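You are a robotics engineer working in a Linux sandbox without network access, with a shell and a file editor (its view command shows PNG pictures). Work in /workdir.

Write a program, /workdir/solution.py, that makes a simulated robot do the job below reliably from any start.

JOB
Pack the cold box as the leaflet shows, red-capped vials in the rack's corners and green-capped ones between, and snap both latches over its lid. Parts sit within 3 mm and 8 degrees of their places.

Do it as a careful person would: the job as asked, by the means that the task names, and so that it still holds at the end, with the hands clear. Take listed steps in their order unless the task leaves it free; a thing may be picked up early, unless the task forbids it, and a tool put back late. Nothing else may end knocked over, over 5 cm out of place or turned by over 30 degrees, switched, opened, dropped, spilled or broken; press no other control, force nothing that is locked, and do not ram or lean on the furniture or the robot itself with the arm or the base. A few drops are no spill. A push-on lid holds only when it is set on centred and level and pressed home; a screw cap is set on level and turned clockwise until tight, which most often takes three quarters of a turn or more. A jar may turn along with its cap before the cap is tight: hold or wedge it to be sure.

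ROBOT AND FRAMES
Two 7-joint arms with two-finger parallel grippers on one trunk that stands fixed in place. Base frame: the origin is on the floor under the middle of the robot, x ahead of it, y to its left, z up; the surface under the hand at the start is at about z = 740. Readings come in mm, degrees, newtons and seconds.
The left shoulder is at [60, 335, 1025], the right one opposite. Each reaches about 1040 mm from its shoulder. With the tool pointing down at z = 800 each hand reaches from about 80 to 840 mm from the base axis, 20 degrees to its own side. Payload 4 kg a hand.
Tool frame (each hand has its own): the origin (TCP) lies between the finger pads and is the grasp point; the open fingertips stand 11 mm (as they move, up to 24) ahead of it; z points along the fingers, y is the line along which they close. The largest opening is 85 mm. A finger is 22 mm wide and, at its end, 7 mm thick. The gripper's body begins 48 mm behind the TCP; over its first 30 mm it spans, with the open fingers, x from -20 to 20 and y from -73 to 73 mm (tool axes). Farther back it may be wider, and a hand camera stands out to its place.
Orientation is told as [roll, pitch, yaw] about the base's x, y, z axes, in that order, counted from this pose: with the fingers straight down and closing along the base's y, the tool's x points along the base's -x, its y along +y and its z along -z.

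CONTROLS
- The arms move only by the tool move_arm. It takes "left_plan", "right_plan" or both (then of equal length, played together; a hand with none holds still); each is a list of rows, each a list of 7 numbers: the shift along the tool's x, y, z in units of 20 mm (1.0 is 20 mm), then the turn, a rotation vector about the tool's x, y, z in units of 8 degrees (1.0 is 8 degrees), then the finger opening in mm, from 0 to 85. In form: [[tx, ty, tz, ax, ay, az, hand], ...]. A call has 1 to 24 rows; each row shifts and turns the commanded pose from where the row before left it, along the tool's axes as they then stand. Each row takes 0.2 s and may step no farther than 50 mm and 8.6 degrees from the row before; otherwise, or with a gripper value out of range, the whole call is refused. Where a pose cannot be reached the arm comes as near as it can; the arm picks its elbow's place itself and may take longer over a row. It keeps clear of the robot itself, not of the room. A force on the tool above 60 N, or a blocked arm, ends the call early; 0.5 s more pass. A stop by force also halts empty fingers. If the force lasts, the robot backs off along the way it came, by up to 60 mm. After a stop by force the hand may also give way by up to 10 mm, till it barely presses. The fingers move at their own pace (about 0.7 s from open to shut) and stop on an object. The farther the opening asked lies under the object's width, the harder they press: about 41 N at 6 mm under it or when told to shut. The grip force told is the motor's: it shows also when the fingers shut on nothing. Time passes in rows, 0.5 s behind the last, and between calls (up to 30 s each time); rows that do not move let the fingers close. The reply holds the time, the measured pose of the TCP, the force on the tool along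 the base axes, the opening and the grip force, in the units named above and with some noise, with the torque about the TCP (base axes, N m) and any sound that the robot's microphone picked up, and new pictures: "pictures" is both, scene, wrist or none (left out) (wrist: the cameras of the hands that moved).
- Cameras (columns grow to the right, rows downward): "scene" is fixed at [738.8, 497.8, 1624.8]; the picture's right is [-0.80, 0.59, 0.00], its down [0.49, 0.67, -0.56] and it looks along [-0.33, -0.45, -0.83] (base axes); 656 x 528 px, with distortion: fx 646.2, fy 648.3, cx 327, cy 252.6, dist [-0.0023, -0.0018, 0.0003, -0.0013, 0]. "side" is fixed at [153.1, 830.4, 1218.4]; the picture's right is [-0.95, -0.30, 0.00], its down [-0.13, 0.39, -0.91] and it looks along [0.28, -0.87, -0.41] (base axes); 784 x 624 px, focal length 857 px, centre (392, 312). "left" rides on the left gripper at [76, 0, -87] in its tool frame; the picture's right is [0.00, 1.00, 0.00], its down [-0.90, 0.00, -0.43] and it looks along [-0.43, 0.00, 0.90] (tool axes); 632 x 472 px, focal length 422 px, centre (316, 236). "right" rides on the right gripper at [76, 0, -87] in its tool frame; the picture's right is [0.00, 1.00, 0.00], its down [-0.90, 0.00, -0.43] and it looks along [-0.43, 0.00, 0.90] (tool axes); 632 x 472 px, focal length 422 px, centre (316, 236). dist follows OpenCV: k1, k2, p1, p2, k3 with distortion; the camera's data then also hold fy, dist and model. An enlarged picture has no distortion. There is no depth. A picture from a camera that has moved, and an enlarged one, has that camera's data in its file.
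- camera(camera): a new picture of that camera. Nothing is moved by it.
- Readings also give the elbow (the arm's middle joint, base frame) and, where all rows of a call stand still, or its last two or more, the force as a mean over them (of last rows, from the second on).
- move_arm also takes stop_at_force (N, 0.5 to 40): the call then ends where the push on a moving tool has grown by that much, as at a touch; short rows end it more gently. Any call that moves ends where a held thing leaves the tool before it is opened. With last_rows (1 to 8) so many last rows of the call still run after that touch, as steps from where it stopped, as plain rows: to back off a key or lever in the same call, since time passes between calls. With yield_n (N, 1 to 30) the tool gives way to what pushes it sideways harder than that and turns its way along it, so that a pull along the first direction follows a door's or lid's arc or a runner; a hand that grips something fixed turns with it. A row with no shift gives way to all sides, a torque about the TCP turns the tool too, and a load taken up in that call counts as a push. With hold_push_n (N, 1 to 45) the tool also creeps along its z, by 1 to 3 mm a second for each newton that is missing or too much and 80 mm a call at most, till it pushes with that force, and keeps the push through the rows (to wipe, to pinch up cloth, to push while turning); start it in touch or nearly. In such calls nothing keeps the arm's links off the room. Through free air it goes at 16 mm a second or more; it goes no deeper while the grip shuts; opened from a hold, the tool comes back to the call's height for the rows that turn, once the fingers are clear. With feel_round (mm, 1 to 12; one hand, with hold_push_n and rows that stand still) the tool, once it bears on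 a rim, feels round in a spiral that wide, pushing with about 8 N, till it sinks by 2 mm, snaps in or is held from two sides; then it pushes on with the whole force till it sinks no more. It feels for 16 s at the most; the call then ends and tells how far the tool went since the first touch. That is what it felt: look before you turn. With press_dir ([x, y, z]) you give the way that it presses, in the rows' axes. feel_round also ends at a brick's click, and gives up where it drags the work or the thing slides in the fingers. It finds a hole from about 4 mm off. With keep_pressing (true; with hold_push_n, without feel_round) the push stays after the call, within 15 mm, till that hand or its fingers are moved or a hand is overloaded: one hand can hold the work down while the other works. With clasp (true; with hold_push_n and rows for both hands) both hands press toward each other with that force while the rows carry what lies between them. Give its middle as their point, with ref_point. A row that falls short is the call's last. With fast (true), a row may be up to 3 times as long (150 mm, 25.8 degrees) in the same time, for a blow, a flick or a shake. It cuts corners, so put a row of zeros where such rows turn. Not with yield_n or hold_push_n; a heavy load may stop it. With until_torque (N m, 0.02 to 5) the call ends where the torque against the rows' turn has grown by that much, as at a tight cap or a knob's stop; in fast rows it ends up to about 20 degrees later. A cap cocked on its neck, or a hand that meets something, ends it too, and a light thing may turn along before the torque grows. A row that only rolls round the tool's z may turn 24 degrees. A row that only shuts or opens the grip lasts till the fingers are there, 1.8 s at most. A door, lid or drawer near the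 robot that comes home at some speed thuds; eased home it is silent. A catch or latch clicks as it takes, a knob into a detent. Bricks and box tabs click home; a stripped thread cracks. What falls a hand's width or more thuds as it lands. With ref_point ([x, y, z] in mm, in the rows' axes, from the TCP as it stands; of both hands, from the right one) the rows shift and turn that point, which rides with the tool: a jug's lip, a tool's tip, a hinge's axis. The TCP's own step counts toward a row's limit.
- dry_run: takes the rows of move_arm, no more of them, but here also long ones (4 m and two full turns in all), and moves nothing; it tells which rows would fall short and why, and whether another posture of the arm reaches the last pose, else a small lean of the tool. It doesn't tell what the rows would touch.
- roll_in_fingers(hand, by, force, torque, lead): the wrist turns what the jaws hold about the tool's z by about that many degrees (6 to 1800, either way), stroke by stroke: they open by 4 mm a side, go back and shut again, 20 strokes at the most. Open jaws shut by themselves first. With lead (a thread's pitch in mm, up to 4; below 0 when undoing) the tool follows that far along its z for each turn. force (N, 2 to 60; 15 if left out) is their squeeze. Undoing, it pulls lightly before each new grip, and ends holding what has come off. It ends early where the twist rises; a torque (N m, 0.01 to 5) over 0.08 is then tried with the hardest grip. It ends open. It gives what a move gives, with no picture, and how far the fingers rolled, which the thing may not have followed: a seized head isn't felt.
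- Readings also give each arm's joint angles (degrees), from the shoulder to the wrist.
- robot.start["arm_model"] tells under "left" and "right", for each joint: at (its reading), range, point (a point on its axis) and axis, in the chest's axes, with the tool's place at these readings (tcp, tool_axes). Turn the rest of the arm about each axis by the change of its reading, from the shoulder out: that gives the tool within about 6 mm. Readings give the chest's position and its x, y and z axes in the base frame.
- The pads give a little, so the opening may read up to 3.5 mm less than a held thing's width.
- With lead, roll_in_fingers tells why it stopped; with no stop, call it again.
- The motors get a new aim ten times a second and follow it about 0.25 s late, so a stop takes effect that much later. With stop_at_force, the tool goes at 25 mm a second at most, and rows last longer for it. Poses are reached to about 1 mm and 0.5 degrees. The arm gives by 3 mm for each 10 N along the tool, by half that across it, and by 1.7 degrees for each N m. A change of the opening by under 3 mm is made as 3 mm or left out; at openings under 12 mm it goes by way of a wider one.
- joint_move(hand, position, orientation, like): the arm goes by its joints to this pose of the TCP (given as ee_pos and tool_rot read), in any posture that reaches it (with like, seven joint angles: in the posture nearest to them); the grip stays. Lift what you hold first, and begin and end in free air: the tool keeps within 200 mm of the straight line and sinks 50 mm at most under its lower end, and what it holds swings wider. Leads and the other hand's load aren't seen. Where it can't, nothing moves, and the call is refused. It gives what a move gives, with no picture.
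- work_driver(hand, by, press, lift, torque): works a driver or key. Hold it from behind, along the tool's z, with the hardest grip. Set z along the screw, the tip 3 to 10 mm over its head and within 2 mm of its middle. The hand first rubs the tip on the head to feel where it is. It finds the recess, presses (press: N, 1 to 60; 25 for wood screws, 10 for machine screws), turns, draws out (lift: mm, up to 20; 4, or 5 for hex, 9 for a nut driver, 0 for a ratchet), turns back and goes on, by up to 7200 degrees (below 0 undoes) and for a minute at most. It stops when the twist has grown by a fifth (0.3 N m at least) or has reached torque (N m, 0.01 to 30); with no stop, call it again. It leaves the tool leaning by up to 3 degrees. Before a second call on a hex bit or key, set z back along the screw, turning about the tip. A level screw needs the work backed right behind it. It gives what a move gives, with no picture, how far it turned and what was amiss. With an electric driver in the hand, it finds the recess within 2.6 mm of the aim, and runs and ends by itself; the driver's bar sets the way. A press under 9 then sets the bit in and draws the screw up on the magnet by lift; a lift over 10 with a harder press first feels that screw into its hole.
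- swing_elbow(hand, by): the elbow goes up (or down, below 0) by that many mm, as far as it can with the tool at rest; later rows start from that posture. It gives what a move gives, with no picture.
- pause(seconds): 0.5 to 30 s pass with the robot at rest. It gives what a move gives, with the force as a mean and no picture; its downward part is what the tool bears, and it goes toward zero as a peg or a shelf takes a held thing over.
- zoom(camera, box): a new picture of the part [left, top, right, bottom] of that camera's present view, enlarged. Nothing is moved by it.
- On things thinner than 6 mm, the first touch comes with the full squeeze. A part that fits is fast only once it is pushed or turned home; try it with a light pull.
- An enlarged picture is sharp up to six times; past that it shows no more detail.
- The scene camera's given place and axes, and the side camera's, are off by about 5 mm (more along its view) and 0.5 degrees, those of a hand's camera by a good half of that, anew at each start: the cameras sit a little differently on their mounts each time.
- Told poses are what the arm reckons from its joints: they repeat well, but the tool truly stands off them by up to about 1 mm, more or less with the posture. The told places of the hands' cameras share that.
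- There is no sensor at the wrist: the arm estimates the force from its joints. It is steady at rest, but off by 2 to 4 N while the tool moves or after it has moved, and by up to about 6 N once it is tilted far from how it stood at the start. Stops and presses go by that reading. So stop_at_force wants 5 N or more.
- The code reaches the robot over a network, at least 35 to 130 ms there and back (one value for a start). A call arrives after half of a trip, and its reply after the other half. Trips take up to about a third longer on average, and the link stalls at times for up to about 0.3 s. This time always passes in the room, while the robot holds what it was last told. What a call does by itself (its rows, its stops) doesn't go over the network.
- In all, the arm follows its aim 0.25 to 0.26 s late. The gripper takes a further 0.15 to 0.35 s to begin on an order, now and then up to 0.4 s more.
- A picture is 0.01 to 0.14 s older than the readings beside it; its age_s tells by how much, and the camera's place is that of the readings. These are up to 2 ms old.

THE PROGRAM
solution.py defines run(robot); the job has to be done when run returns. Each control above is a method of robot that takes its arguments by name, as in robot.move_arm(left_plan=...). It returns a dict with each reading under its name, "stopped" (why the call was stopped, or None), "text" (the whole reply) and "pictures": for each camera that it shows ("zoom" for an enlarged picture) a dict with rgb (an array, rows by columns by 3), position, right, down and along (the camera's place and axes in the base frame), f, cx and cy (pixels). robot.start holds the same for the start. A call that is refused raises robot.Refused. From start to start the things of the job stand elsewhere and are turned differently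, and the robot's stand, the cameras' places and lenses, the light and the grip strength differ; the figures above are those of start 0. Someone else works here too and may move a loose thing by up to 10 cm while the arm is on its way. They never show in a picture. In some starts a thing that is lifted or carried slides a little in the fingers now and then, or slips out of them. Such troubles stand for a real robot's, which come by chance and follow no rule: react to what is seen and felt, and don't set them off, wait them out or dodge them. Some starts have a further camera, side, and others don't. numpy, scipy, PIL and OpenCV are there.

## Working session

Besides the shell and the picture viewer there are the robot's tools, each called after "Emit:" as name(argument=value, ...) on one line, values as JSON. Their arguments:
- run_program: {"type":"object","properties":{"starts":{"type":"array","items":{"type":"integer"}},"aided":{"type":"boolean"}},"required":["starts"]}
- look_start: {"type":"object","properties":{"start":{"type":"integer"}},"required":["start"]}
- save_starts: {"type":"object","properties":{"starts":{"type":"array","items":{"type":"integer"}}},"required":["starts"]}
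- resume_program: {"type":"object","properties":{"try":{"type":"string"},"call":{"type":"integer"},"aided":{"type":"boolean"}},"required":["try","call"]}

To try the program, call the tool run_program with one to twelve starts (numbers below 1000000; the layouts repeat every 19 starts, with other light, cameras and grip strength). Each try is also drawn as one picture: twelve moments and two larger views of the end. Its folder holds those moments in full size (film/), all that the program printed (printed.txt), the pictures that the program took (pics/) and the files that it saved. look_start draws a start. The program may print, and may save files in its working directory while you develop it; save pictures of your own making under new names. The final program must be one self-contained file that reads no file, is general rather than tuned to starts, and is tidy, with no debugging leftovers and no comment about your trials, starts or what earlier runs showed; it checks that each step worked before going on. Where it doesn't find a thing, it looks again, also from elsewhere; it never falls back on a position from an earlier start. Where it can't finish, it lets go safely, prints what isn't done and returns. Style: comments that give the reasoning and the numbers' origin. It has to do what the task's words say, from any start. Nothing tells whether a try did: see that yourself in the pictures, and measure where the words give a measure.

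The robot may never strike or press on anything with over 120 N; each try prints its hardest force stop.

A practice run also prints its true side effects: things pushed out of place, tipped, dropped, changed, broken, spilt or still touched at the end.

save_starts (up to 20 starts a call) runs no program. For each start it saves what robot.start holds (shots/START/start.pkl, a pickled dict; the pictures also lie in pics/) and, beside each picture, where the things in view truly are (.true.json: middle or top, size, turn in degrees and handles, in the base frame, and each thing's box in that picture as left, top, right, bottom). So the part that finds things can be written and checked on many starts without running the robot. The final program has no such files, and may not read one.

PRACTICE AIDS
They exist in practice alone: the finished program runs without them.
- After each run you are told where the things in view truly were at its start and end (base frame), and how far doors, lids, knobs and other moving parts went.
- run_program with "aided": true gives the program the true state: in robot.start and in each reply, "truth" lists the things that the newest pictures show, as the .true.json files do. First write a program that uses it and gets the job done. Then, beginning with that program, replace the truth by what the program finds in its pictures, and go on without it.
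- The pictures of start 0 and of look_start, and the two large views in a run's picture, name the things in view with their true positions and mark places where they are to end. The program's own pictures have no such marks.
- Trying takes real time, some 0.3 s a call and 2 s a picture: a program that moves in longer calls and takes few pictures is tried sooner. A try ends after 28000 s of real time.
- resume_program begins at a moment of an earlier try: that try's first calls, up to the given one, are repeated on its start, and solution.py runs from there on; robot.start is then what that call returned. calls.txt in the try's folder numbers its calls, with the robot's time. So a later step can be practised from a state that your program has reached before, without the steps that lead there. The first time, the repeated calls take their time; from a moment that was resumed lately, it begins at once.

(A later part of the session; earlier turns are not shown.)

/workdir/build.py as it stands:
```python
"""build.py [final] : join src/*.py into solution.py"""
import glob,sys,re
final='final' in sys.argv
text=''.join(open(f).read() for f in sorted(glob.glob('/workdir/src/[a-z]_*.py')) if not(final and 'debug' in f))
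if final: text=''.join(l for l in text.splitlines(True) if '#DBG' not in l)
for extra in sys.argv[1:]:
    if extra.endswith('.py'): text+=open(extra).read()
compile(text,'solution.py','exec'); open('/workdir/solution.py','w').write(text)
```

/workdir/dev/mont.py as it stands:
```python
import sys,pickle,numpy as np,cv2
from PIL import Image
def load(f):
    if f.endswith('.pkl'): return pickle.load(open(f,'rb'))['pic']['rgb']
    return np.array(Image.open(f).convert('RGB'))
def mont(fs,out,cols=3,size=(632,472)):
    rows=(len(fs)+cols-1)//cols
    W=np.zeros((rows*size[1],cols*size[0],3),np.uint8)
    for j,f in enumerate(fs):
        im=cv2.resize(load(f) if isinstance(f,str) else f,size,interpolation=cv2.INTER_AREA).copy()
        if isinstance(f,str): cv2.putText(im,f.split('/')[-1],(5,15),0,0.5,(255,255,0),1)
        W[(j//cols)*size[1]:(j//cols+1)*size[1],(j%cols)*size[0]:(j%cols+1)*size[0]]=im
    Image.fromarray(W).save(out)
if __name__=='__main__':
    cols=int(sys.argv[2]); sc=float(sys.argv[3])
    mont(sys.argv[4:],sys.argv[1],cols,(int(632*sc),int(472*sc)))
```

```bash
cd /workdir && cat src/e_job.py
```

```text
# ---------------------------------------------------------------- the job

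# How a part is held: the hand's lean, and how far the pads stand off the part's axis to that side.
Hold = namedtuple("Hold", "lean offset")
UPRIGHT = Hold(0, 0)
# Where a part goes. base: the packed part that carries it (None: the box); seat: its pose on that;
# short: how far above the seat it is let go. Its way narrows at gaps: each has a height above the
# seat, the play to each side there, and how far to keep outward.
Place = namedtuple("Place", "base seat gaps short")
Gap = namedtuple("Gap", "height play aside", defaults=(0,))


def grasp_pose(kind, pose, yaw, hold):
    return (shift(*pose[:3, 3]) @ turn(Z, yaw) @ shift(hold.offset, 0, kind.tips) @ hand(0, hold.lean)
            @ shift(z=-fingertip(kind.width)))


class Job:
    def __init__(self, robot):
        self.robot = robot
        self.left, self.right = Arm(robot, "left"), Arm(robot, "right")
        self.box = None
        self.loose = {kind: [] for kind in PARTS}      # where the parts on the table were last seen
        self.packed = {kind: [] for kind in PARTS}     # poses in the box's frame

    # ------------------------------------------------------------ finding the box

    def above(self, below=25.0):
        """The TCP's height at which what hangs that far below it clears the box by 22 mm."""
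        return self.box[2, 3] + RIM + 22 + below

    def park(self, arm):
        """Off to the arm's own side, where it sees that half of the mat and is out of the other's way."""
        goal = shift(np.clip(self.box[0, 3] - 70, 380, 520), self.box[1, 3] + 330 * arm.side, 1060) @ hand(90 * arm.side)
        if norm(goal[:3, 3] - arm.pose[:3, 3]) > 20:
            arm.travel(goal, self.above())

    def use(self, arm):
        self.park(self.right if arm is self.left else self.left)
        return arm

    def find_box(self):
        """Roughly, from the fixed cameras or, failing that, by sweeping the left hand over the table."""
        ground = 748.0      # the table at about 740 and its mat; calibration measures it

        def views():
            for name in ("scene", "side"):
                if name in self.robot.start["pictures"]:
                    picture = self.robot.start["pictures"][name]
                    pose = shift(*picture["position"])
                    pose[:3, :3] = np.array([picture[axis] for axis in ("right", "down", "along")]).T
                    yield View(picture, pose, white_balance(picture["rgb"]))
            for x, y in ((520, 60), (480, -60), (380, 200), (560, 200), (380, 0)):
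                self.left.move(shift(x, y, 1130) @ hand(90, 15))
                yield self.left.look()

        for view in views():
            for found in detect(view, BOX, ground, (520, 0), 420, doubt=4):
                DBG.snap("box"); DBG.log("box", found.pose[:3, 3], yaw_of(found.pose), found[1:])  #DBG
                self.box = shift(*found.pose[:2, 3], ground) @ turn(Z, wrap(yaw_of(found.pose), 90))
                return
        raise Trouble("the cold box was not found")

    def calibrate(self, arm):
        """Find the camera's true mount and the box's pose from four views of the liner's rim.
        The leans all bring the wrist toward the shoulder, so a far box stays in reach. The
        steps aside tell a rolled camera from a turned box."""
        self.use(arm)
        for _ in range(3):
            views, poses = [], []
            for yaw, lean, distance, aside in ((90, 12, 270, 45), (10, -12, 240, 0), (90, 0, 235, -45), (180, 15, 235, 0)):
                goal = arm.pose_to_see(apply(self.box, (0, 0, LINER)), yaw * arm.side, lean, distance)
                arm.travel(goal @ shift(y=-aside * arm.side), self.above())
                if not views:
                    arm.gains = white_balance(arm.look().picture["rgb"])
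                view = arm.look()
                DBG.keep("cal", view)  #DBG
                for found in detect(view, BOX, self.box[2, 3], self.box[:2, 3], 260):
                    pose = found.pose @ turn(Z, wrap(yaw_of(found.pose), 90) - yaw_of(found.pose))
                    self.box = shift(*pose[:2, 3], self.box[2, 3]) @ turn(Z, yaw_of(pose))
                    views.append(view)
                    poses.append(fit(BOX, pose, [view], (3, 3, 3, 1, 1, 1), (2,)).pose)
            if len(views) == 4 and self.solve_mount(arm, views, poses):
                return
        raise Trouble(f"the {arm.name} camera could not be calibrated")

    def solve_mount(self, arm, views, poses):
        """The unknowns are the mount, the box's pose and each view's own small error, every one
        in units of how far it is expected to be off."""
        sightings = [sight(view, BOX, pose, 2) for view, pose in zip(views, poses)]

        def solution(p):
            return (NOMINAL_MOUNT @ twist(p[:6] * (3, 3, 3, 0.3, 0.3, 0.3)),
                    self.box @ shift(*(20 * p[6:9])) @ turn(Z, 5 * p[9]))

        def residuals(p):
            mount, box = solution(p)
            for view, error in zip(views, p[10:].reshape(-1, 6)):
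                view.pose = view.tool @ twist(error * (0.25, 0.25, 0.25, 0.05, 0.05, 0.05)) @ mount
            # An edge is found to 0.4 pixels; one that is much farther off is some other edge.
            return np.r_[np.arcsinh(misses(sightings, box) / 0.4), p]

        solved = least_squares(residuals, np.zeros(10 + 6 * len(views)), method="lm", max_nfev=400)
        DBG.log("mount", arm.name, untwist(inv(NOMINAL_MOUNT) @ solution(solved.x)[0]).round(2).tolist(), "own", abs(solved.x[10:]).max().round(1), np.percentile(abs(solved.fun), [50, 90]).round(2).tolist(), solution(solved.x)[1][:3, 3], round(yaw_of(solution(solved.x)[1]), 2))  #DBG
        # Views that disagree mean that the box was moved between them.
        if abs(solved.x[10:]).max() > 5 or np.percentile(abs(solved.fun), 90) > 1.8:
            return False
        arm.mount, arm.box = solution(solved.x)
        self.box = arm.box
        return True

    def refit_box(self, arm, view, blocks=()):
        """Update the box's pose from a view; gives whether the box is in it where it was thought to be."""
        found = fit(BOX, arm.box, [view], level_leeway(BOX, 2, 1), (5, 2), blocks=blocks)
        DBG.snap("box"); DBG.log("box refit", untwist(inv(arm.box) @ found.pose)[[0, 1, 2, 5]].round(2).tolist(), np.round(found[1:], 2).tolist())  #DBG
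        if found.quality < 0.7 or found.seen < 20:
            return False
        arm.box = self.box = found.pose
        return True

    # ------------------------------------------------------------ finding the parts

    def note_parts(self, view, kinds=PARTS):
        """Bring the list of loose parts up to date with a view; gives those seen in it."""
        blocks, seen = BOX.blocks(self.box), {}
        middle = view.eye + view.pose[:3, 2] * (self.box[2, 3] - view.eye[2]) / view.pose[2, 2]
        span = min(380, 0.9 * (view.eye[2] - self.box[2, 3]))
        for kind in kinds:
            wanted = kind.count - len(self.packed[kind])
            seen[kind] = [f.pose for f in detect(view, kind, self.box[2, 3], middle, span, blocks)] if wanted else []
            # A part that this view doesn't show is still an obstacle, unless it has turned up elsewhere.
            rest = [pose for pose in self.loose[kind] if all(apart(pose, new) > 14 for new in seen[kind])]
            rest.sort(key=lambda pose: bool(view.sees(apply(pose, [(0, 0, kind.height)]), blocks, 20)[0]))
            self.loose[kind] = (seen[kind] + rest)[:wanted]
        return seen

    def look_down_on(self, arm, point, distance):
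        """A view from straight above the point, in whichever way the arm can get there."""
        for lean in (15, 5, -5):
            for yaw in (90, 45, 135, 0, 180):
                goal = arm.pose_to_see(point, yaw * arm.side, lean, distance)
                if arm.reaches(goal):
                    arm.travel(goal, self.above())
                    return arm.look()
        raise Trouble(f"the {arm.name} arm cannot look at {np.round(point[:2])}")

    def survey(self, arm):
        for x, y in ((-120, 110), (-50, 290)):
            view = self.look_down_on(arm, apply(self.box, (x, y * arm.side, 0)), 390)
            self.note_parts(view)
            DBG.keep("survey", view)  #DBG
        DBG.log("survey", {k.name: [(*p[:3, 3].round().tolist(), round(yaw_of(p))) for p in v] for k, v in self.loose.items()})  #DBG

    def locate(self, arm, kind, choose):
        """Look at the part that `choose` takes from those known; gives its pose."""
        for attempt in range(4):
            if attempt or not self.loose[kind]:
                self.survey(arm)
            if self.loose[kind]:
                known = choose(self.loose[kind])
                view = self.look_down_on(arm, known[:3, 3], 270)
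                DBG.keep("look", view, kind=kind.name)  #DBG
                seen = [pose for pose in self.note_parts(view)[kind] if apart(pose, known) < 60]
                if seen:
                    return min(seen, key=lambda pose: apart(pose, known)), view
        raise Trouble(f"no {kind.name} was found")

    # ------------------------------------------------------------ taking a part

    def clearance(self, kind, pose, grasp):
        """How far the open gripper stays from everything but the part, on its way down."""
        points = apply(grasp, gripper_points(kind.width + 12))
        things = [(BOX, self.box), (LEAFLET, self.box @ LEAFLET_AT)]
        things += [(k, p) for k in PARTS for p in self.loose[k] if k is not kind or apart(p, pose) > 14]
        return min(k.distance(p, points) for k, p in things)

    def best_grasp(self, arm, kind, pose, holds):
        """The hand's yaw and hold with the most room; of those with 12 mm, the one nearest to its present yaw."""
        yaws = yaw_of(pose) + np.array([0, 180]) if kind is PACK else np.arange(0, 360, 15)
        options = []
        for hold in holds:
            for yaw in yaws:
                grasp = grasp_pose(kind, pose, yaw, hold)
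                if arm.reaches(grasp) and arm.reaches(shift(z=130) @ grasp):
                    room = self.clearance(kind, pose, grasp)
                    options.append((min(room, 12) - abs(arm.yaw(grasp) - arm.yaw(arm.pose)) / 60, room, yaw, hold))
        if not options or max(options)[1] < 0:
            raise Trouble(f"there is no room to take the {kind.name}")
        DBG.log("grasp", kind.name, pose[:3, 3], round(yaw_of(pose), 1), max(options)[1:])  #DBG
        return max(options)[2:]

    def take(self, arm, kind, holds, choose):
        """Find a part and close the fingers on it. Gives the hold."""
        for _ in range(5):
            pose, first = self.locate(arm, kind, choose)
            yaw, hold = self.best_grasp(arm, kind, pose, holds)
            arm.order = kind.width + 12
            # Someone may move it while the arm is on its way: look again from just above and from beside it.
            views, blocks = [first], BOX.blocks(self.box)
            for rise in (kind.height - kind.tips + 22, 0):
                goal = shift(z=rise) @ grasp_pose(kind, pose, yaw, hold)
                if rise:
                    arm.travel(goal, self.above())
                elif not arm.move(goal, step=5, touch=10):
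                    break
                views.append(arm.look())
                found = fit(kind, pose, views[-1:], level_leeway(kind, 2), blocks=blocks)
                DBG.snap("pick"); DBG.log("pick", rise, found.pose[:3, 3], round(yaw_of(found.pose), 1), np.round(found[1:], 2).tolist())  #DBG
                DBG.keep("pick", views[-1], kind=kind.name, item=found.pose)  #DBG
                if found.quality < 0.5 or apart(found.pose, pose) > 5:
                    break
                pose = fit(kind, found.pose, views, level_leeway(kind, 2, 3), (3, 2), blocks=blocks).pose
                DBG.log("   all", pose[:3, 3], round(yaw_of(pose), 1))  #DBG
            else:
                arm.settle(grasp_pose(kind, pose, yaw, hold), (0, 0, fingertip(kind.width)), 0.7)
                arm.grip(0)
                DBG.log("closed", arm.opening, arm.force)  #DBG
                if abs(arm.opening - kind.width) < 4:
                    self.loose[kind] = [p for p in self.loose[kind] if apart(p, pose) > 14]
                    # Closing has brought the part to the middle between the pads; it still stands upright.
                    held = inv(arm.pose) @ pose
                    arm.holding, arm.held = kind, shift(y=-apply(held, (0, 0, kind.tips + 3))[1]) @ held
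                    view = arm.look()
                    found = fit(kind, arm.load, [view], level_leeway(kind, 1), (4, 2), blocks=blocks)
                    DBG.snap("closed"); DBG.log("grasped", untwist(inv(arm.load) @ found.pose), np.round(found[1:], 2).tolist())  #DBG
                    arm.held = inv(arm.pose) @ found.pose
                    self.keep(arm, view, "grasped")  #DBG
                    return hold
                arm.grip(kind.width + 12)
            arm.move(shift(z=self.above() - arm.pose[2, 3]) @ arm.pose)
        raise Trouble(f"the {kind.name} could not be taken")

    def lift(self, arm):
        """Raise the part above the box; one that lies under an open latch is drawn out first."""
        goals = [shift(z=12) @ arm.pose]
        if arm.holding in (COVER, LID):
            outline = apply(arm.load, np.vstack([edge.points for edge in rectangle(*arm.holding.solids[0][:2], 0)]))
            away = self.box[:3, 1] * np.sign(apply(inv(self.box), arm.load[:3, 3])[1])
            way = next(d for d in range(0, 120, 4) if BOX.distance(self.box, outline + d * away) > 8)
            goals += [shift(*(way * away)) @ goals[0]] * (way > 0)
        arm.move(*goals, step=8)
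        arm.move(shift(z=self.above(0) - arm.load[2, 3]) @ arm.pose, step=25)

    def keep(self, arm, view, tag):  #DBG
        DBG.keep(tag, view, kind=arm.holding and arm.holding.name, held=arm.held, box=arm.box, packed={k.name: v for k, v in self.packed.items()})  #DBG

    # ------------------------------------------------------------ putting it in

    def contents(self, arm, but=None):
        """Blocks for what hides things inside the box: its walls and what is packed."""
        blocks = [block(arm.box @ turn(Z, yaw), (63.5, 83), (-83, 83), (0, RIM)) for yaw in range(0, 360, 90)]
        return blocks + [b for kind in PARTS if kind is not but for pose in self.packed[kind]
                         for b in kind.blocks(arm.box @ pose)]

    def check_load(self, arm, view):
        """See how the part lies in the fingers now. Between the pads it can slide two ways and
        turn two ways. The pose known so far is kept unless another fits clearly better."""
        kind, blocks = arm.holding, self.contents(arm)
        if kind in CLOSE_UP:
            view = arm.look_closer(view, apply(arm.load, [(x, y, z) for x in (-18, 18) for y in (-18, 18) for z in (-4, 40)]))
            self.keep(arm, view, "zoom")  #DBG
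        pads = arm.pose @ shift(z=fingertip(kind.width) - 4)
        upright = pads[:3, :3].T @ arm.load[:3, 2]
        pads = pads @ turn(Y, math.degrees(math.atan2(upright[0], upright[2])))
        leeway = (3, 0.4, 3, 0.5, 4, 4 if kind.period else 0)
        options = dict(pivot=pads, blocks=blocks, edges=CLOSE_UP.get(kind))
        best = still = fit(kind, arm.load, [view], np.zeros(6), (2,), **options)
        for x, tip in ((0, 0), (-3, 0), (3, 0), (0, -7), (0, 7), (-3, -7), (3, 7), (3, -7), (-3, 7)):
            if best.quality > 0.85:
                break
            found = fit(kind, pads @ shift(x) @ turn(Y, tip) @ inv(pads) @ arm.load, [view], leeway, (8, 4, 2), **options)
            if found.quality > max(0.6, best.quality + 0.12 * (best is still)):
                best = found
                DBG.snap("slid")  #DBG
        if best is still: fit(kind, arm.load, [view], np.zeros(6), (2,), **options); DBG.snap("load")  #DBG
        DBG.log("load", round(still.quality, 2), *([] if best is still else ["SLID", untwist(inv(arm.load) @ best.pose), np.round(best[1:], 2).tolist()]), arm.opening)  #DBG
        arm.held = inv(arm.pose) @ best.pose

    def measure_base(self, arm, kind, view):
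        """The rack and the cover have play in the box, so their holes and ring are measured anew."""
        found = fit(kind, arm.box @ self.packed[kind][0], [view], level_leeway(kind, 0.7, 0.3), (5, 3, 2),
                    blocks=self.contents(arm, kind) + arm.holding.blocks(arm.load),
                    edges=COVER.edges[:2] if kind is COVER else None)
        DBG.snap("base"); DBG.log("base", untwist(inv(arm.box) @ found.pose)[[0, 1, 2, 5]].round(2).tolist(), np.round(found[1:], 2).tolist())  #DBG
        if found.quality > 0.6:
            self.packed[kind][0] = inv(arm.box) @ found.pose

    def seat_of(self, arm, place, yaw):
        """Where the held part belongs, turned so that the hand comes nearest to this yaw."""
        seat = arm.box @ (self.packed[place.base][0] if place.base else np.eye(4)) @ place.seat
        lacking, period = wrap(yaw - yaw_of(seat @ inv(arm.held))), arm.holding.period
        return seat @ turn(Z, lacking - wrap(lacking, period) if period else lacking)

    def lower(self, arm, place, seat):
        """Let the part down to its seat, lining it up 3 mm above each narrow gap; gives whether it got there."""
        for gap in place.gaps:
            outward = arm.box[:3, :3] @ place.seat[:3, 0]
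            goal = shift(*(gap.aside * outward + (gap.height + 3) * Z)) @ seat @ inv(arm.held)
            if not arm.move(goal, step=5, touch=8):
                return False
            arm.settle(goal, arm.held[:3, 3], gap.play / 2)
        arm.move(shift(z=seat[2, 3] + place.short - arm.load[2, 3]) @ arm.pose, step=3, touch=7)
        DBG.log("lowered", untwist(inv(seat) @ arm.load), arm.force)  #DBG
        return arm.load[2, 3] - seat[2, 3] < place.short + 2

    def let_go(self, arm):
        kind, arm.holding = arm.holding, None
        arm.grip(kind.width + 4.5)
        arm.move(shift(z=15) @ arm.pose, shift(z=max(30, self.above() - arm.pose[2, 3])) @ arm.pose, step=25)

    def put(self, arm, place, yaw):
        kind = arm.holding
        self.lift(arm)
        for _ in range(3):
            seat = self.seat_of(arm, place, yaw)
            hover = shift(z=self.above(0) - seat[2, 3]) @ seat @ inv(arm.held)
            arm.travel(hover, hover[2, 3])
            view = arm.look()
            self.keep(arm, view, "hover")  #DBG
            self.check_load(arm, view)
            # Cover and lid hide the box; it was measured just before they were taken.
            if kind not in (COVER, LID):
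                self.refit_box(arm, view, kind.blocks(arm.load))
            if place.base:
                self.measure_base(arm, place.base, view)
            seat = self.seat_of(arm, place, yaw)
            if self.lower(arm, place, seat):
                self.let_go(arm)
                view = arm.look()
                self.keep(arm, view, "placed")  #DBG
                found = fit(kind, seat, [view], level_leeway(kind, 1, 2), (5, 3, 2), blocks=self.contents(arm))
                DBG.snap("placed"); DBG.log("placed", untwist(inv(seat) @ found.pose), np.round(found[1:], 2).tolist())  #DBG
                self.packed[kind].append(inv(arm.box) @ seat)
                return
            self.keep(arm, arm.look(), "blocked")  #DBG
            arm.move(shift(z=hover[2, 3] - arm.pose[2, 3]) @ arm.pose, step=15)
        raise Trouble(f"the {kind.name} did not go in")

    def pack(self, arm, kind, place, holds, choose=lambda poses: poses[0]):
        """Take a part and put it in its place. `holds` gives the hand's yaw there for each way to hold it."""
        self.use(arm)
        for _ in range(3):
            try:
                if kind in (COVER, LID):
                    arm.travel(arm.pose_to_see(apply(arm.box, (0, 0, LINER)), holds[UPRIGHT], 0, 225), self.above())
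                    self.refit_box(arm, arm.look())
                hold = self.take(arm, kind, holds, choose)
                return self.put(arm, place, holds[hold])
            except Dropped:
                DBG.log("DROPPED", kind.name, arm.pose[:3, 3], apply(inv(arm.box), arm.load[:3, 3]))  #DBG
                self.keep(arm, arm.look(), "dropped"); self.robot.camera(camera="scene")  #DBG
                arm.move(shift(z=max(10, self.above() - arm.pose[2, 3])) @ arm.pose, step=25)
                arm.grip(60)
                self.keep(arm, self.look_down_on(arm, np.r_[arm.pose[:2, 3], self.box[2, 3]], 300), "dropped")  #DBG
        raise Trouble(f"the {kind.name} kept slipping")

    # ------------------------------------------------------------ the steps

    def holds_for(self, arm, outward, lean, offset):
        """The two ways to lean toward the box's middle over a place that lies in the direction `outward`."""
        outward += yaw_of(self.box)
        ways = {Hold(lean, offset): outward + 180, Hold(-lean, -offset): outward}
        middle = shift(*self.box[:2, 3], self.above())
        return {hold: yaw for hold, yaw in ways.items() if 25 < (yaw - arm.heading(middle)) % 360 < 335}

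    def pack_coolant(self):
        # Keep off the wall at the rim; past the ribs, keep to it, since it can only guide.
        gaps = Gap(RIM - FLOOR, 2.5, -2), Gap(POSTS - FLOOR, 1.2, -0.3), Gap(GUIDES - FLOOR, 0.9, 0.2)
        for outward in (90, 0, 180, 270):
            self.pack(self.left, PACK, Place(None, turn(Z, outward) @ shift(SLOT, 0, FLOOR), gaps, 0),
                      self.holds_for(self.left, outward, 8, 4),
                      lambda poses: min(poses, key=lambda pose: norm(pose[:3, 3] - self.left.shoulder)))

    def pack_rack(self):
        gaps = Gap(PACK.height, 3), Gap(GUIDES - FLOOR, 0.8)
        self.pack(self.left, RACK, Place(None, shift(z=FLOOR), gaps, 0), {UPRIGHT: 90})

    def pack_vials(self, arm, kind, directions, lean, offset):
        for outward in directions:
            x, y = PITCH * np.round(turn(Z, outward - yaw_of(self.packed[RACK][0]))[:2, 0])
            self.pack(arm, kind, Place(RACK, shift(x, y, HOLE_FLOOR), (Gap(RACK_TOP - HOLE_FLOOR, 0.5),), 5),
                      self.holds_for(arm, outward, lean, offset),
                      lambda poses: max(poses, key=lambda pose: apart(pose, self.box)))

    def pack_cover(self):
        self.pack(self.left, COVER, Place(None, shift(z=POSTS), (Gap(RIM - POSTS, 1),), -0.5), {UPRIGHT: 90})

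    def pack_logger(self):
        self.pack(self.right, LOGGER, Place(COVER, shift(z=PLATE), (Gap(RING_TOP - PLATE, 0.5),), -0.5), {UPRIGHT: -90})

    def pack_lid(self):
        self.pack(self.right, LID, Place(None, shift(z=RIM - PLUG), (Gap(PLUG, 0.8),), -1), {UPRIGHT: -90})

    def snap_latch(self, arm):
        """Swing the latch on the arm's side up with shut fingers; past 75 degrees it snaps over by itself."""
        def corner_at(outward, up, lean=65):
            # The fingers point at the box, 25 degrees down; this is their upper front corner.
            return arm.box @ shift(0, arm.side * outward, up) @ hand(90 * arm.side, lean) @ shift(-11, 0, -fingertip(0))

        def toward(angle):
            return np.array([math.cos(math.radians(angle)), math.sin(math.radians(angle))])

        self.use(arm)
        arm.order = 0.0
        # The lip rides 10 mm behind that corner, on its own arc: pushed straight up it would jam.
        arc = [HINGE + LIP * toward(a) - 10 * toward(max(a, 25)) for a in np.linspace(-56, 84, 15)]
        for _ in range(3):
            # Lean over by stages, so that the elbow is kept up.
            for lean in (15, 40, 65):
                arm.travel(corner_at(165, 165, lean), self.above(0))
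            view = arm.look()
            found = fit(LID, arm.box @ self.packed[LID][0], [view], level_leeway(LID, 3, 0.5), (8, 4, 2))
            DBG.snap("lid"); DBG.log("lid", untwist(inv(arm.box @ self.packed[LID][0]) @ found.pose), np.round(found[1:], 2).tolist()); self.keep(arm, view, "latch")  #DBG
            if found.quality > 0.6:
                arm.box = self.box = found.pose @ inv(self.packed[LID][0])
            arm.heard = []
            if arm.move(corner_at(152, 41), corner_at(105, 41), step=8, touch=15):
                arm.send(arm.rows([corner_at(*point) for point in arc]), stop_at_force=20)
                DBG.log("latch", apply(inv(arm.box) @ arm.pose, (11, 0, 24.5)), arm.force, arm.heard)  #DBG
            _, outward, up = apply(inv(arm.box) @ arm.pose, (11, 0, fingertip(0)))
            arm.move(corner_at(155, up), corner_at(155, 150), step=15)
            view = arm.look()
            self.keep(arm, view, "latched")  #DBG
            if any("click" in sound for sound in arm.heard):
                return
        raise Trouble(f"the {arm.name} latch did not snap")

    def work(self):
        for arm in (self.right, self.left):
            arm.take_posture()
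        self.find_box()
        for arm in (self.right, self.left):
            self.calibrate(arm)
            self.survey(arm)
        self.pack_coolant()
        self.pack_rack()
        self.pack_vials(self.right, RED, (45, 135, 225, 315), 15, 5)
        self.pack_vials(self.left, GREEN, (0, 90, 180, 270), 8, 0)
        self.pack_cover()
        self.pack_logger()
        self.pack_lid()
        for arm in (self.right, self.left):
            self.snap_latch(arm)
        self.park(self.left)


def run(robot):
    try:
        Job(robot).work()
    except Trouble as trouble:
        print("Not done:", trouble)
```

```bash
cd /workdir && python3 build.py && ls runs && cat dev/lib.py
```

```text
002_start0
003_start0
004_start0
005_start0
006_start0
008_start0
009_start0
010_start0
011_start0
012_start0
013_start1
013_start2
013_start3
013_start4
013_start5
013_start6
import glob,pickle,json,sys,time
sys.path.insert(0,'/workdir/dev')
for _f in sorted(glob.glob('/workdir/src/[a-z]_*.py')): exec(compile(open(_f).read(),_f,'exec'))
from mont import mont
np.set_printoptions(precision=2,suppress=True,linewidth=200)
def told(pic):
    T=np.eye(4); U,_,Vt=np.linalg.svd(np.array([pic['right'],pic['down'],pic['along']]).T); T[:3,:3]=U@Vt; T[:3,3]=pic['position']; return T
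def kept(f):
    d=pickle.load(open(f,'rb')); d['pic']['rgb']=cv2.imdecode(d['pic']['rgb'],1)
    return View(d['pic'],d['pose'],d['gains'],d['tool'],d['blocks']),d
```

Emit:
run_program(starts=[2,3,4,5,6,7,8,10])

```text
start 2: the program ran to its end; ended at 689 s after 416 calls; force stops 0; side effects: none; picture: runs/014_start2/film.png
truly, at the start (base frame, mm): blue cold box middle [475.0, -70.0, 805.0], turned -90.0 degrees; coolant pack middle [338.0, 269.0, 782.0], turned 0.0 degrees; coolant pack middle [338.0, 216.0, 782.0], turned 0.0 degrees; coolant pack middle [338.0, 163.0, 782.0], turned 0.0 degrees; coolant pack middle [338.0, 110.0, 782.0], turned 0.0 degrees; white vial rack middle [317.0, -71.0, 780.0], turned -90.0 degrees; red-capped vial middle [348.0, -155.0, 767.0], turned -140.0 degrees; green-capped vial middle [348.0, 15.0, 767.0], turned -140.0 degrees; red-capped vial middle [349.0, -200.0, 767.0], turned -100.0 degrees; green-capped vial middle [348.0, 60.0, 767.0], turned -100.0 degrees; green-capped vial middle [303.0, 14.0, 767.0], turned -60.0 degrees; red-capped vial middle [303.0, -156.0, 767.0], turned -60.0 degrees; green-capped vial middle [303.0, 59.0, 767.0], turned -20.0 degrees; red-capped vial middle [298.0, -220.0, 767.0], turned 65.0 degrees; grey inner cover middle [491.0, 231.0, 754.0], turned 65.0 degrees; yellow temperature logger middle [309.0, -385.0, 756.0], turned -44.0 degrees
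truly, at the end (base frame, mm): blue cold box middle [475.0, -70.0, 805.0], turned -90.0 degrees; coolant pack middle [475.0, -17.0, 798.0], turned -180.0 degrees; coolant pack middle [529.0, -70.0, 798.0], turned 90.0 degrees; coolant pack middle [422.0, -71.0, 798.0], turned -90.0 degrees; coolant pack middle [476.0, -125.0, 798.0], turned 0.0 degrees; white vial rack middle [474.0, -71.0, 796.0], turned 0.0 degrees; red-capped vial middle [500.0, -96.0, 787.0], turned 99.0 degrees; green-capped vial middle [475.0, -96.0, 787.0], turned -170.0 degrees; red-capped vial middle [450.0, -96.0, 787.0], turned 2.0 degrees; green-capped vial middle [450.0, -72.0, 787.0], turned 171.0 degrees; green-capped vial middle [474.0, -46.0, 787.0], turned -14.0 degrees; red-capped vial middle [449.0, -46.0, 787.0], turned 134.0 degrees; green-capped vial middle [499.0, -71.0, 787.0], turned -80.0 degrees; red-capped vial middle [499.0, -46.0, 787.0], turned 1.0 degrees; grey inner cover middle [476.0, -71.0, 841.0], turned 90.0 degrees; yellow temperature logger middle [477.0, -71.0, 847.0], turned -43.0 degrees

start 3: the program ran to its end; ended at 682 s after 440 calls; force stops 0; side effects: none; picture: runs/014_start3/film.png
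truly, at the start (base frame, mm): blue cold box middle [538.0, 8.0, 805.0], turned -90.0 degrees; coolant pack middle [398.0, 348.0, 782.0], turned 0.0 degrees; coolant pack middle [399.0, 295.0, 782.0], turned 0.0 degrees; coolant pack middle [399.0, 242.0, 782.0], turned 0.0 degrees; coolant pack middle [399.0, 189.0, 782.0], turned 0.0 degrees; white vial rack middle [380.0, 7.0, 780.0], turned -90.0 degrees; red-capped vial middle [411.0, -77.0, 767.0], turned -140.0 degrees; green-capped vial middle [410.0, 93.0, 767.0], turned -140.0 degrees; red-capped vial middle [411.0, -122.0, 767.0], turned -100.0 degrees; green-capped vial middle [410.0, 138.0, 767.0], turned -100.0 degrees; green-capped vial middle [365.0, 92.0, 767.0], turned -60.0 degrees; red-capped vial middle [366.0, -78.0, 767.0], turned -60.0 degrees; green-capped vial middle [365.0, 137.0, 767.0], turned -20.0 degrees; red-capped vial middle [366.0, -123.0, 767.0], turned -20.0 degrees; grey inner cover middle [565.0, 286.0, 754.0], turned -155.0 degrees; yellow temperature logger middle [358.0, -249.0, 756.0], turned 144.0 degrees
truly, at the end (base frame, mm): blue cold box middle [538.0, 8.0, 805.0], turned -90.0 degrees; coolant pack middle [538.0, 62.0, 798.0], turned -179.0 degrees; coolant pack middle [591.0, 9.0, 798.0], turned 90.0 degrees; coolant pack middle [484.0, 9.0, 798.0], turned -90.0 degrees; coolant pack middle [539.0, -45.0, 798.0], turned 0.0 degrees; white vial rack middle [537.0, 8.0, 796.0], turned 0.0 degrees; red-capped vial middle [561.0, -17.0, 787.0], turned 101.0 degrees; green-capped vial middle [536.0, -16.0, 787.0], turned -171.0 degrees; red-capped vial middle [511.0, -17.0, 787.0], turned 109.0 degrees; green-capped vial middle [512.0, 8.0, 787.0], turned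 171.0 degrees; green-capped vial middle [536.0, 33.0, 787.0], turned -12.0 degrees; red-capped vial middle [511.0, 33.0, 787.0], turned 135.0 degrees; green-capped vial middle [561.0, 8.0, 787.0], turned 27.0 degrees; red-capped vial middle [562.0, 34.0, 787.0], turned -35.0 degrees; grey inner cover middle [538.0, 8.0, 841.0], turned -180.0 degrees; yellow temperature logger middle [537.0, 9.0, 847.0], turned 144.0 degrees

start 4: the program ran to its end; ended at 731 s after 441 calls; force stops 0; side effects: none; picture: runs/014_start4/film.png
truly, at the start (base frame, mm): blue cold box middle [483.0, 64.0, 805.0], turned -93.0 degrees; coolant pack middle [367.0, 412.0, 782.0], turned -3.0 degrees; coolant pack middle [364.0, 359.0, 782.0], turned -3.0 degrees; coolant pack middle [361.0, 306.0, 782.0], turned -3.0 degrees; coolant pack middle [358.0, 253.0, 782.0], turned -3.0 degrees; white vial rack middle [326.0, 74.0, 780.0], turned -93.0 degrees; red-capped vial middle [352.0, -13.0, 767.0], turned -143.0 degrees; green-capped vial middle [362.0, 157.0, 767.0], turned -143.0 degrees; red-capped vial middle [336.0, -57.0, 767.0], turned 98.0 degrees; green-capped vial middle [365.0, 202.0, 767.0], turned -103.0 degrees; green-capped vial middle [317.0, 160.0, 767.0], turned -63.0 degrees; red-capped vial middle [291.0, 10.0, 767.0], turned 129.0 degrees; green-capped vial middle [320.0, 204.0, 767.0], turned -23.0 degrees; red-capped vial middle [304.0, -55.0, 767.0], turned -23.0 degrees; grey inner cover middle [537.0, 381.0, 754.0], turned -79.0 degrees; yellow temperature logger middle [300.0, -199.0, 756.0], turned -89.0 degrees
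truly, at the end (base frame, mm): blue cold box middle [483.0, 64.0, 805.0], turned -93.0 degrees; coolant pack middle [429.0, 67.0, 798.0], turned 87.0 degrees; coolant pack middle [536.0, 62.0, 798.0], turned -93.0 degrees; coolant pack middle [486.0, 118.0, 798.0], turned -3.0 degrees; coolant pack middle [480.0, 11.0, 798.0], turned -4.0 degrees; white vial rack middle [484.0, 64.0, 796.0], turned -93.0 degrees; red-capped vial middle [508.0, 38.0, 787.0], turned 107.0 degrees; green-capped vial middle [482.0, 39.0, 787.0], turned -175.0 degrees; red-capped vial middle [457.0, 41.0, 787.0], turned -41.0 degrees; green-capped vial middle [458.0, 66.0, 787.0], turned 167.0 degrees; green-capped vial middle [485.0, 89.0, 787.0], turned 80.0 degrees; red-capped vial middle [460.0, 91.0, 787.0], turned -8.0 degrees; green-capped vial middle [509.0, 63.0, 787.0], turned 33.0 degrees; red-capped vial middle [510.0, 87.0, 787.0], turned -14.0 degrees; grey inner cover middle [484.0, 64.0, 841.0], turned -93.0 degrees; yellow temperature logger middle [484.0, 65.0, 847.0], turned -89.0 degrees

start 5: the program ran to its end; ended at 749 s after 482 calls; force stops 0; side effects: none; picture: runs/014_start5/film.png
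truly, at the start (base frame, mm): blue cold box middle [528.0, 30.0, 805.0], turned -89.0 degrees; coolant pack middle [387.0, 368.0, 782.0], turned 1.0 degrees; coolant pack middle [388.0, 315.0, 782.0], turned 1.0 degrees; coolant pack middle [388.0, 262.0, 782.0], turned 1.0 degrees; coolant pack middle [389.0, 209.0, 782.0], turned 1.0 degrees; white vial rack middle [380.0, 18.0, 780.0], turned 5.0 degrees; red-capped vial middle [402.0, -57.0, 767.0], turned -139.0 degrees; green-capped vial middle [400.0, 113.0, 767.0], turned -139.0 degrees; red-capped vial middle [402.0, -102.0, 767.0], turned -99.0 degrees; green-capped vial middle [400.0, 158.0, 767.0], turned -99.0 degrees; green-capped vial middle [366.0, 119.0, 767.0], turned 86.0 degrees; red-capped vial middle [357.0, -57.0, 767.0], turned -59.0 degrees; green-capped vial middle [355.0, 158.0, 767.0], turned -19.0 degrees; red-capped vial middle [357.0, -102.0, 767.0], turned -19.0 degrees; grey inner cover middle [570.0, 363.0, 754.0], turned 107.0 degrees; yellow temperature logger middle [361.0, -251.0, 756.0], turned -62.0 degrees
truly, at the end (base frame, mm): blue cold box middle [528.0, 30.0, 805.0], turned -89.0 degrees; coolant pack middle [582.0, 30.0, 798.0], turned 91.0 degrees; coolant pack middle [527.0, 84.0, 798.0], turned 1.0 degrees; coolant pack middle [475.0, 29.0, 798.0], turned -89.0 degrees; coolant pack middle [529.0, -24.0, 798.0], turned 0.0 degrees; white vial rack middle [529.0, 30.0, 796.0], turned -90.0 degrees; red-capped vial middle [554.0, 6.0, 787.0], turned 102.0 degrees; green-capped vial middle [528.0, 6.0, 787.0], turned -169.0 degrees; red-capped vial middle [504.0, 6.0, 787.0], turned 3.0 degrees; green-capped vial middle [504.0, 30.0, 787.0], turned -8.0 degrees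; green-capped vial middle [529.0, 56.0, 787.0], turned -153.0 degrees; red-capped vial middle [504.0, 55.0, 787.0], turned 137.0 degrees; green-capped vial middle [554.0, 30.0, 787.0], turned 27.0 degrees; red-capped vial middle [553.0, 56.0, 787.0], turned -57.0 degrees; grey inner cover middle [528.0, 31.0, 841.0], turned 91.0 degrees; yellow temperature logger middle [529.0, 31.0, 847.0], turned -62.0 degrees

start 6: the program ran to its end; ended at 419 s after 268 calls; force stops 0; side effects: none; picture: runs/014_start6/film.png
truly, at the start (base frame, mm): blue cold box middle [582.0, 30.0, 805.0], turned -90.0 degrees; coolant pack middle [445.0, 370.0, 782.0], turned 0.0 degrees; coolant pack middle [445.0, 317.0, 782.0], turned 0.0 degrees; coolant pack middle [445.0, 264.0, 782.0], turned 0.0 degrees; coolant pack middle [445.0, 211.0, 782.0], turned 0.0 degrees; white vial rack middle [424.0, 30.0, 780.0], turned -90.0 degrees; red-capped vial middle [455.0, -55.0, 767.0], turned -140.0 degrees; green-capped vial middle [455.0, 115.0, 767.0], turned -140.0 degrees; red-capped vial middle [455.0, -100.0, 767.0], turned -100.0 degrees; green-capped vial middle [455.0, 160.0, 767.0], turned -100.0 degrees; green-capped vial middle [410.0, 115.0, 767.0], turned -60.0 degrees; red-capped vial middle [410.0, -55.0, 767.0], turned -60.0 degrees; green-capped vial middle [416.0, 178.0, 767.0], turned -163.0 degrees; red-capped vial middle [397.0, -97.0, 767.0], turned 114.0 degrees; grey inner cover middle [628.0, 262.0, 754.0], turned 164.0 degrees; yellow temperature logger middle [419.0, -158.0, 756.0], turned 30.0 degrees
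truly, at the end (base frame, mm): blue cold box middle [582.0, 30.0, 805.0], turned -90.0 degrees; coolant pack middle [529.0, 30.0, 798.0], turned -90.0 degrees; coolant pack middle [582.0, 84.0, 798.0], turned 180.0 degrees; coolant pack middle [636.0, 30.0, 798.0], turned 90.0 degrees; coolant pack middle [581.0, -24.0, 798.0], turned 0.0 degrees; white vial rack middle [581.0, 29.0, 796.0], turned -90.0 degrees; red-capped vial middle [587.0, 15.0, 791.0], turned 102.0 degrees; green-capped vial middle [455.0, 115.0, 767.0], turned -140.0 degrees; red-capped vial middle [556.0, 5.0, 787.0], turned 2.0 degrees; green-capped vial middle [455.0, 160.0, 767.0], turned -100.0 degrees; green-capped vial middle [410.0, 115.0, 767.0], turned -60.0 degrees; red-capped vial middle [556.0, 55.0, 787.0], turned 17.0 degrees; green-capped vial middle [416.0, 178.0, 767.0], turned -163.0 degrees; red-capped vial middle [606.0, 54.0, 787.0], turned 71.0 degrees; grey inner cover middle [628.0, 262.0, 754.0], turned 164.0 degrees; yellow temperature logger middle [419.0, -158.0, 756.0], turned 30.0 degrees
Not done: no red-capped vial was found

start 7: the program ran to its end; ended at 561 s after 364 calls; force stops 0; side effects: none; picture: runs/014_start7/film.png
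truly, at the start (base frame, mm): blue cold box middle [482.0, -120.0, 805.0], turned -90.0 degrees; coolant pack middle [345.0, 220.0, 782.0], turned 0.0 degrees; coolant pack middle [345.0, 167.0, 782.0], turned 0.0 degrees; coolant pack middle [345.0, 114.0, 782.0], turned 0.0 degrees; coolant pack middle [345.0, 61.0, 782.0], turned 0.0 degrees; white vial rack middle [324.0, -120.0, 780.0], turned -90.0 degrees; red-capped vial middle [364.0, -215.0, 767.0], turned -33.0 degrees; green-capped vial middle [374.0, -34.0, 767.0], turned -53.0 degrees; red-capped vial middle [355.0, -250.0, 767.0], turned -100.0 degrees; green-capped vial middle [355.0, 10.0, 767.0], turned -100.0 degrees; green-capped vial middle [310.0, -35.0, 767.0], turned -60.0 degrees; red-capped vial middle [319.0, -199.0, 767.0], turned -6.0 degrees; green-capped vial middle [310.0, 10.0, 767.0], turned -20.0 degrees; red-capped vial middle [310.0, -250.0, 767.0], turned -20.0 degrees; grey inner cover middle [481.0, 73.0, 754.0], turned -70.0 degrees; yellow temperature logger middle [299.0, -411.0, 756.0], turned -110.0 degrees
truly, at the end (base frame, mm): blue cold box middle [482.0, -120.0, 805.0], turned -90.0 degrees; coolant pack middle [482.0, -67.0, 798.0], turned 180.0 degrees; coolant pack middle [536.0, -120.0, 798.0], turned 90.0 degrees; coolant pack middle [429.0, -120.0, 798.0], turned -90.0 degrees; coolant pack middle [482.0, -174.0, 798.0], turned 0.0 degrees; white vial rack middle [483.0, -120.0, 796.0], turned 180.0 degrees; red-capped vial middle [507.0, -145.0, 787.0], turned -166.0 degrees; green-capped vial middle [374.0, -34.0, 767.0], turned -53.0 degrees; red-capped vial middle [457.0, -95.0, 787.0], turned -38.0 degrees; green-capped vial middle [458.0, -120.0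, 787.0], turned 170.0 degrees; green-capped vial middle [483.0, -95.0, 787.0], turned 117.0 degrees; red-capped vial middle [458.0, -145.0, 787.0], turned -53.0 degrees; green-capped vial middle [508.0, -120.0, 787.0], turned -64.0 degrees; red-capped vial middle [508.0, -95.0, 787.0], turned -144.0 degrees; grey inner cover middle [481.0, 73.0, 754.0], turned -70.0 degrees; yellow temperature logger middle [299.0, -411.0, 756.0], turned -110.0 degrees
Not done: the green-capped vial could not be taken

start 8: the program ran to its end; ended at 700 s after 455 calls; force stops 0; side effects: none; picture: runs/014_start8/film.png
truly, at the start (base frame, mm): blue cold box middle [482.0, -20.0, 805.0], turned -90.0 degrees; coolant pack middle [345.0, 320.0, 782.0], turned 0.0 degrees; coolant pack middle [345.0, 267.0, 782.0], turned 0.0 degrees; coolant pack middle [345.0, 214.0, 782.0], turned 0.0 degrees; coolant pack middle [345.0, 161.0, 782.0], turned 0.0 degrees; white vial rack middle [324.0, -20.0, 780.0], turned -90.0 degrees; red-capped vial middle [355.0, -105.0, 767.0], turned -140.0 degrees; green-capped vial middle [355.0, 65.0, 767.0], turned -140.0 degrees; red-capped vial middle [355.0, -150.0, 767.0], turned -100.0 degrees; green-capped vial middle [355.0, 110.0, 767.0], turned -100.0 degrees; green-capped vial middle [304.0, 77.0, 767.0], turned -127.0 degrees; red-capped vial middle [310.0, -105.0, 767.0], turned -60.0 degrees; green-capped vial middle [310.0, 110.0, 767.0], turned -20.0 degrees; red-capped vial middle [310.0, -150.0, 767.0], turned -20.0 degrees; grey inner cover middle [507.0, 264.0, 754.0], turned 139.0 degrees; yellow temperature logger middle [287.0, -231.0, 756.0], turned -71.0 degrees
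truly, at the end (base frame, mm): blue cold box middle [482.0, -20.0, 805.0], turned -90.0 degrees; coolant pack middle [482.0, 33.0, 798.0], turned -180.0 degrees; coolant pack middle [535.0, -20.0, 798.0], turned 90.0 degrees; coolant pack middle [428.0, -20.0, 798.0], turned -90.0 degrees; coolant pack middle [482.0, -74.0, 798.0], turned 0.0 degrees; white vial rack middle [482.0, -19.0, 796.0], turned 180.0 degrees; red-capped vial middle [507.0, -44.0, 787.0], turned 100.0 degrees; green-capped vial middle [482.0, -45.0, 787.0], turned -171.0 degrees; red-capped vial middle [456.0, -45.0, 787.0], turned 109.0 degrees; green-capped vial middle [457.0, -19.0, 787.0], turned 171.0 degrees; green-capped vial middle [483.0, 6.0, 787.0], turned 53.0 degrees; red-capped vial middle [457.0, 6.0, 787.0], turned 15.0 degrees; green-capped vial middle [507.0, -20.0, 787.0], turned -80.0 degrees; red-capped vial middle [507.0, 6.0, 787.0], turned -53.0 degrees; grey inner cover middle [482.0, -20.0, 841.0], turned -180.0 degrees; yellow temperature logger middle [482.0, -19.0, 847.0], turned -71.0 degrees

start 10: the program ran to its end; ended at 670 s after 424 calls; force stops 0; side effects: none; picture: runs/014_start10/film.png
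truly, at the start (base frame, mm): blue cold box middle [622.0, 8.0, 805.0], turned -88.0 degrees; coolant pack middle [474.0, 343.0, 782.0], turned 2.0 degrees; coolant pack middle [476.0, 290.0, 782.0], turned 2.0 degrees; coolant pack middle [478.0, 238.0, 782.0], turned 2.0 degrees; coolant pack middle [479.0, 185.0, 782.0], turned 2.0 degrees; white vial rack middle [464.0, 3.0, 780.0], turned -88.0 degrees; red-capped vial middle [498.0, -81.0, 767.0], turned -138.0 degrees; green-capped vial middle [489.0, 79.0, 767.0], turned -47.0 degrees; red-capped vial middle [491.0, -141.0, 767.0], turned 8.0 degrees; green-capped vial middle [491.0, 134.0, 767.0], turned -98.0 degrees; green-capped vial middle [447.0, 87.0, 767.0], turned -58.0 degrees; red-capped vial middle [453.0, -82.0, 767.0], turned -58.0 degrees; green-capped vial middle [446.0, 132.0, 767.0], turned -18.0 degrees; red-capped vial middle [455.0, -127.0, 767.0], turned -18.0 degrees; grey inner cover middle [657.0, 321.0, 754.0], turned 20.0 degrees; yellow temperature logger middle [477.0, -283.0, 756.0], turned 174.0 degrees
truly, at the end (base frame, mm): blue cold box middle [622.0, 8.0, 805.0], turned -88.0 degrees; coolant pack middle [621.0, 61.0, 798.0], turned -178.0 degrees; coolant pack middle [675.0, 11.0, 798.0], turned 92.0 degrees; coolant pack middle [568.0, 7.0, 798.0], turned -88.0 degrees; coolant pack middle [624.0, -45.0, 798.0], turned 2.0 degrees; white vial rack middle [622.0, 8.0, 796.0], turned -88.0 degrees; red-capped vial middle [648.0, -16.0, 787.0], turned 106.0 degrees; green-capped vial middle [623.0, -17.0, 787.0], turned -91.0 degrees; red-capped vial middle [596.0, 33.0, 787.0], turned 56.0 degrees; green-capped vial middle [597.0, 7.0, 787.0], turned 174.0 degrees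; green-capped vial middle [621.0, 33.0, 787.0], turned 95.0 degrees; red-capped vial middle [598.0, -18.0, 787.0], turned -130.0 degrees; green-capped vial middle [647.0, 10.0, 787.0], turned -77.0 degrees; red-capped vial middle [647.0, 34.0, 787.0], turned 0.0 degrees; grey inner cover middle [622.0, 8.0, 841.0], turned 2.0 degrees; yellow temperature logger middle [622.0, 9.0, 847.0], turned 174.0 degrees
```

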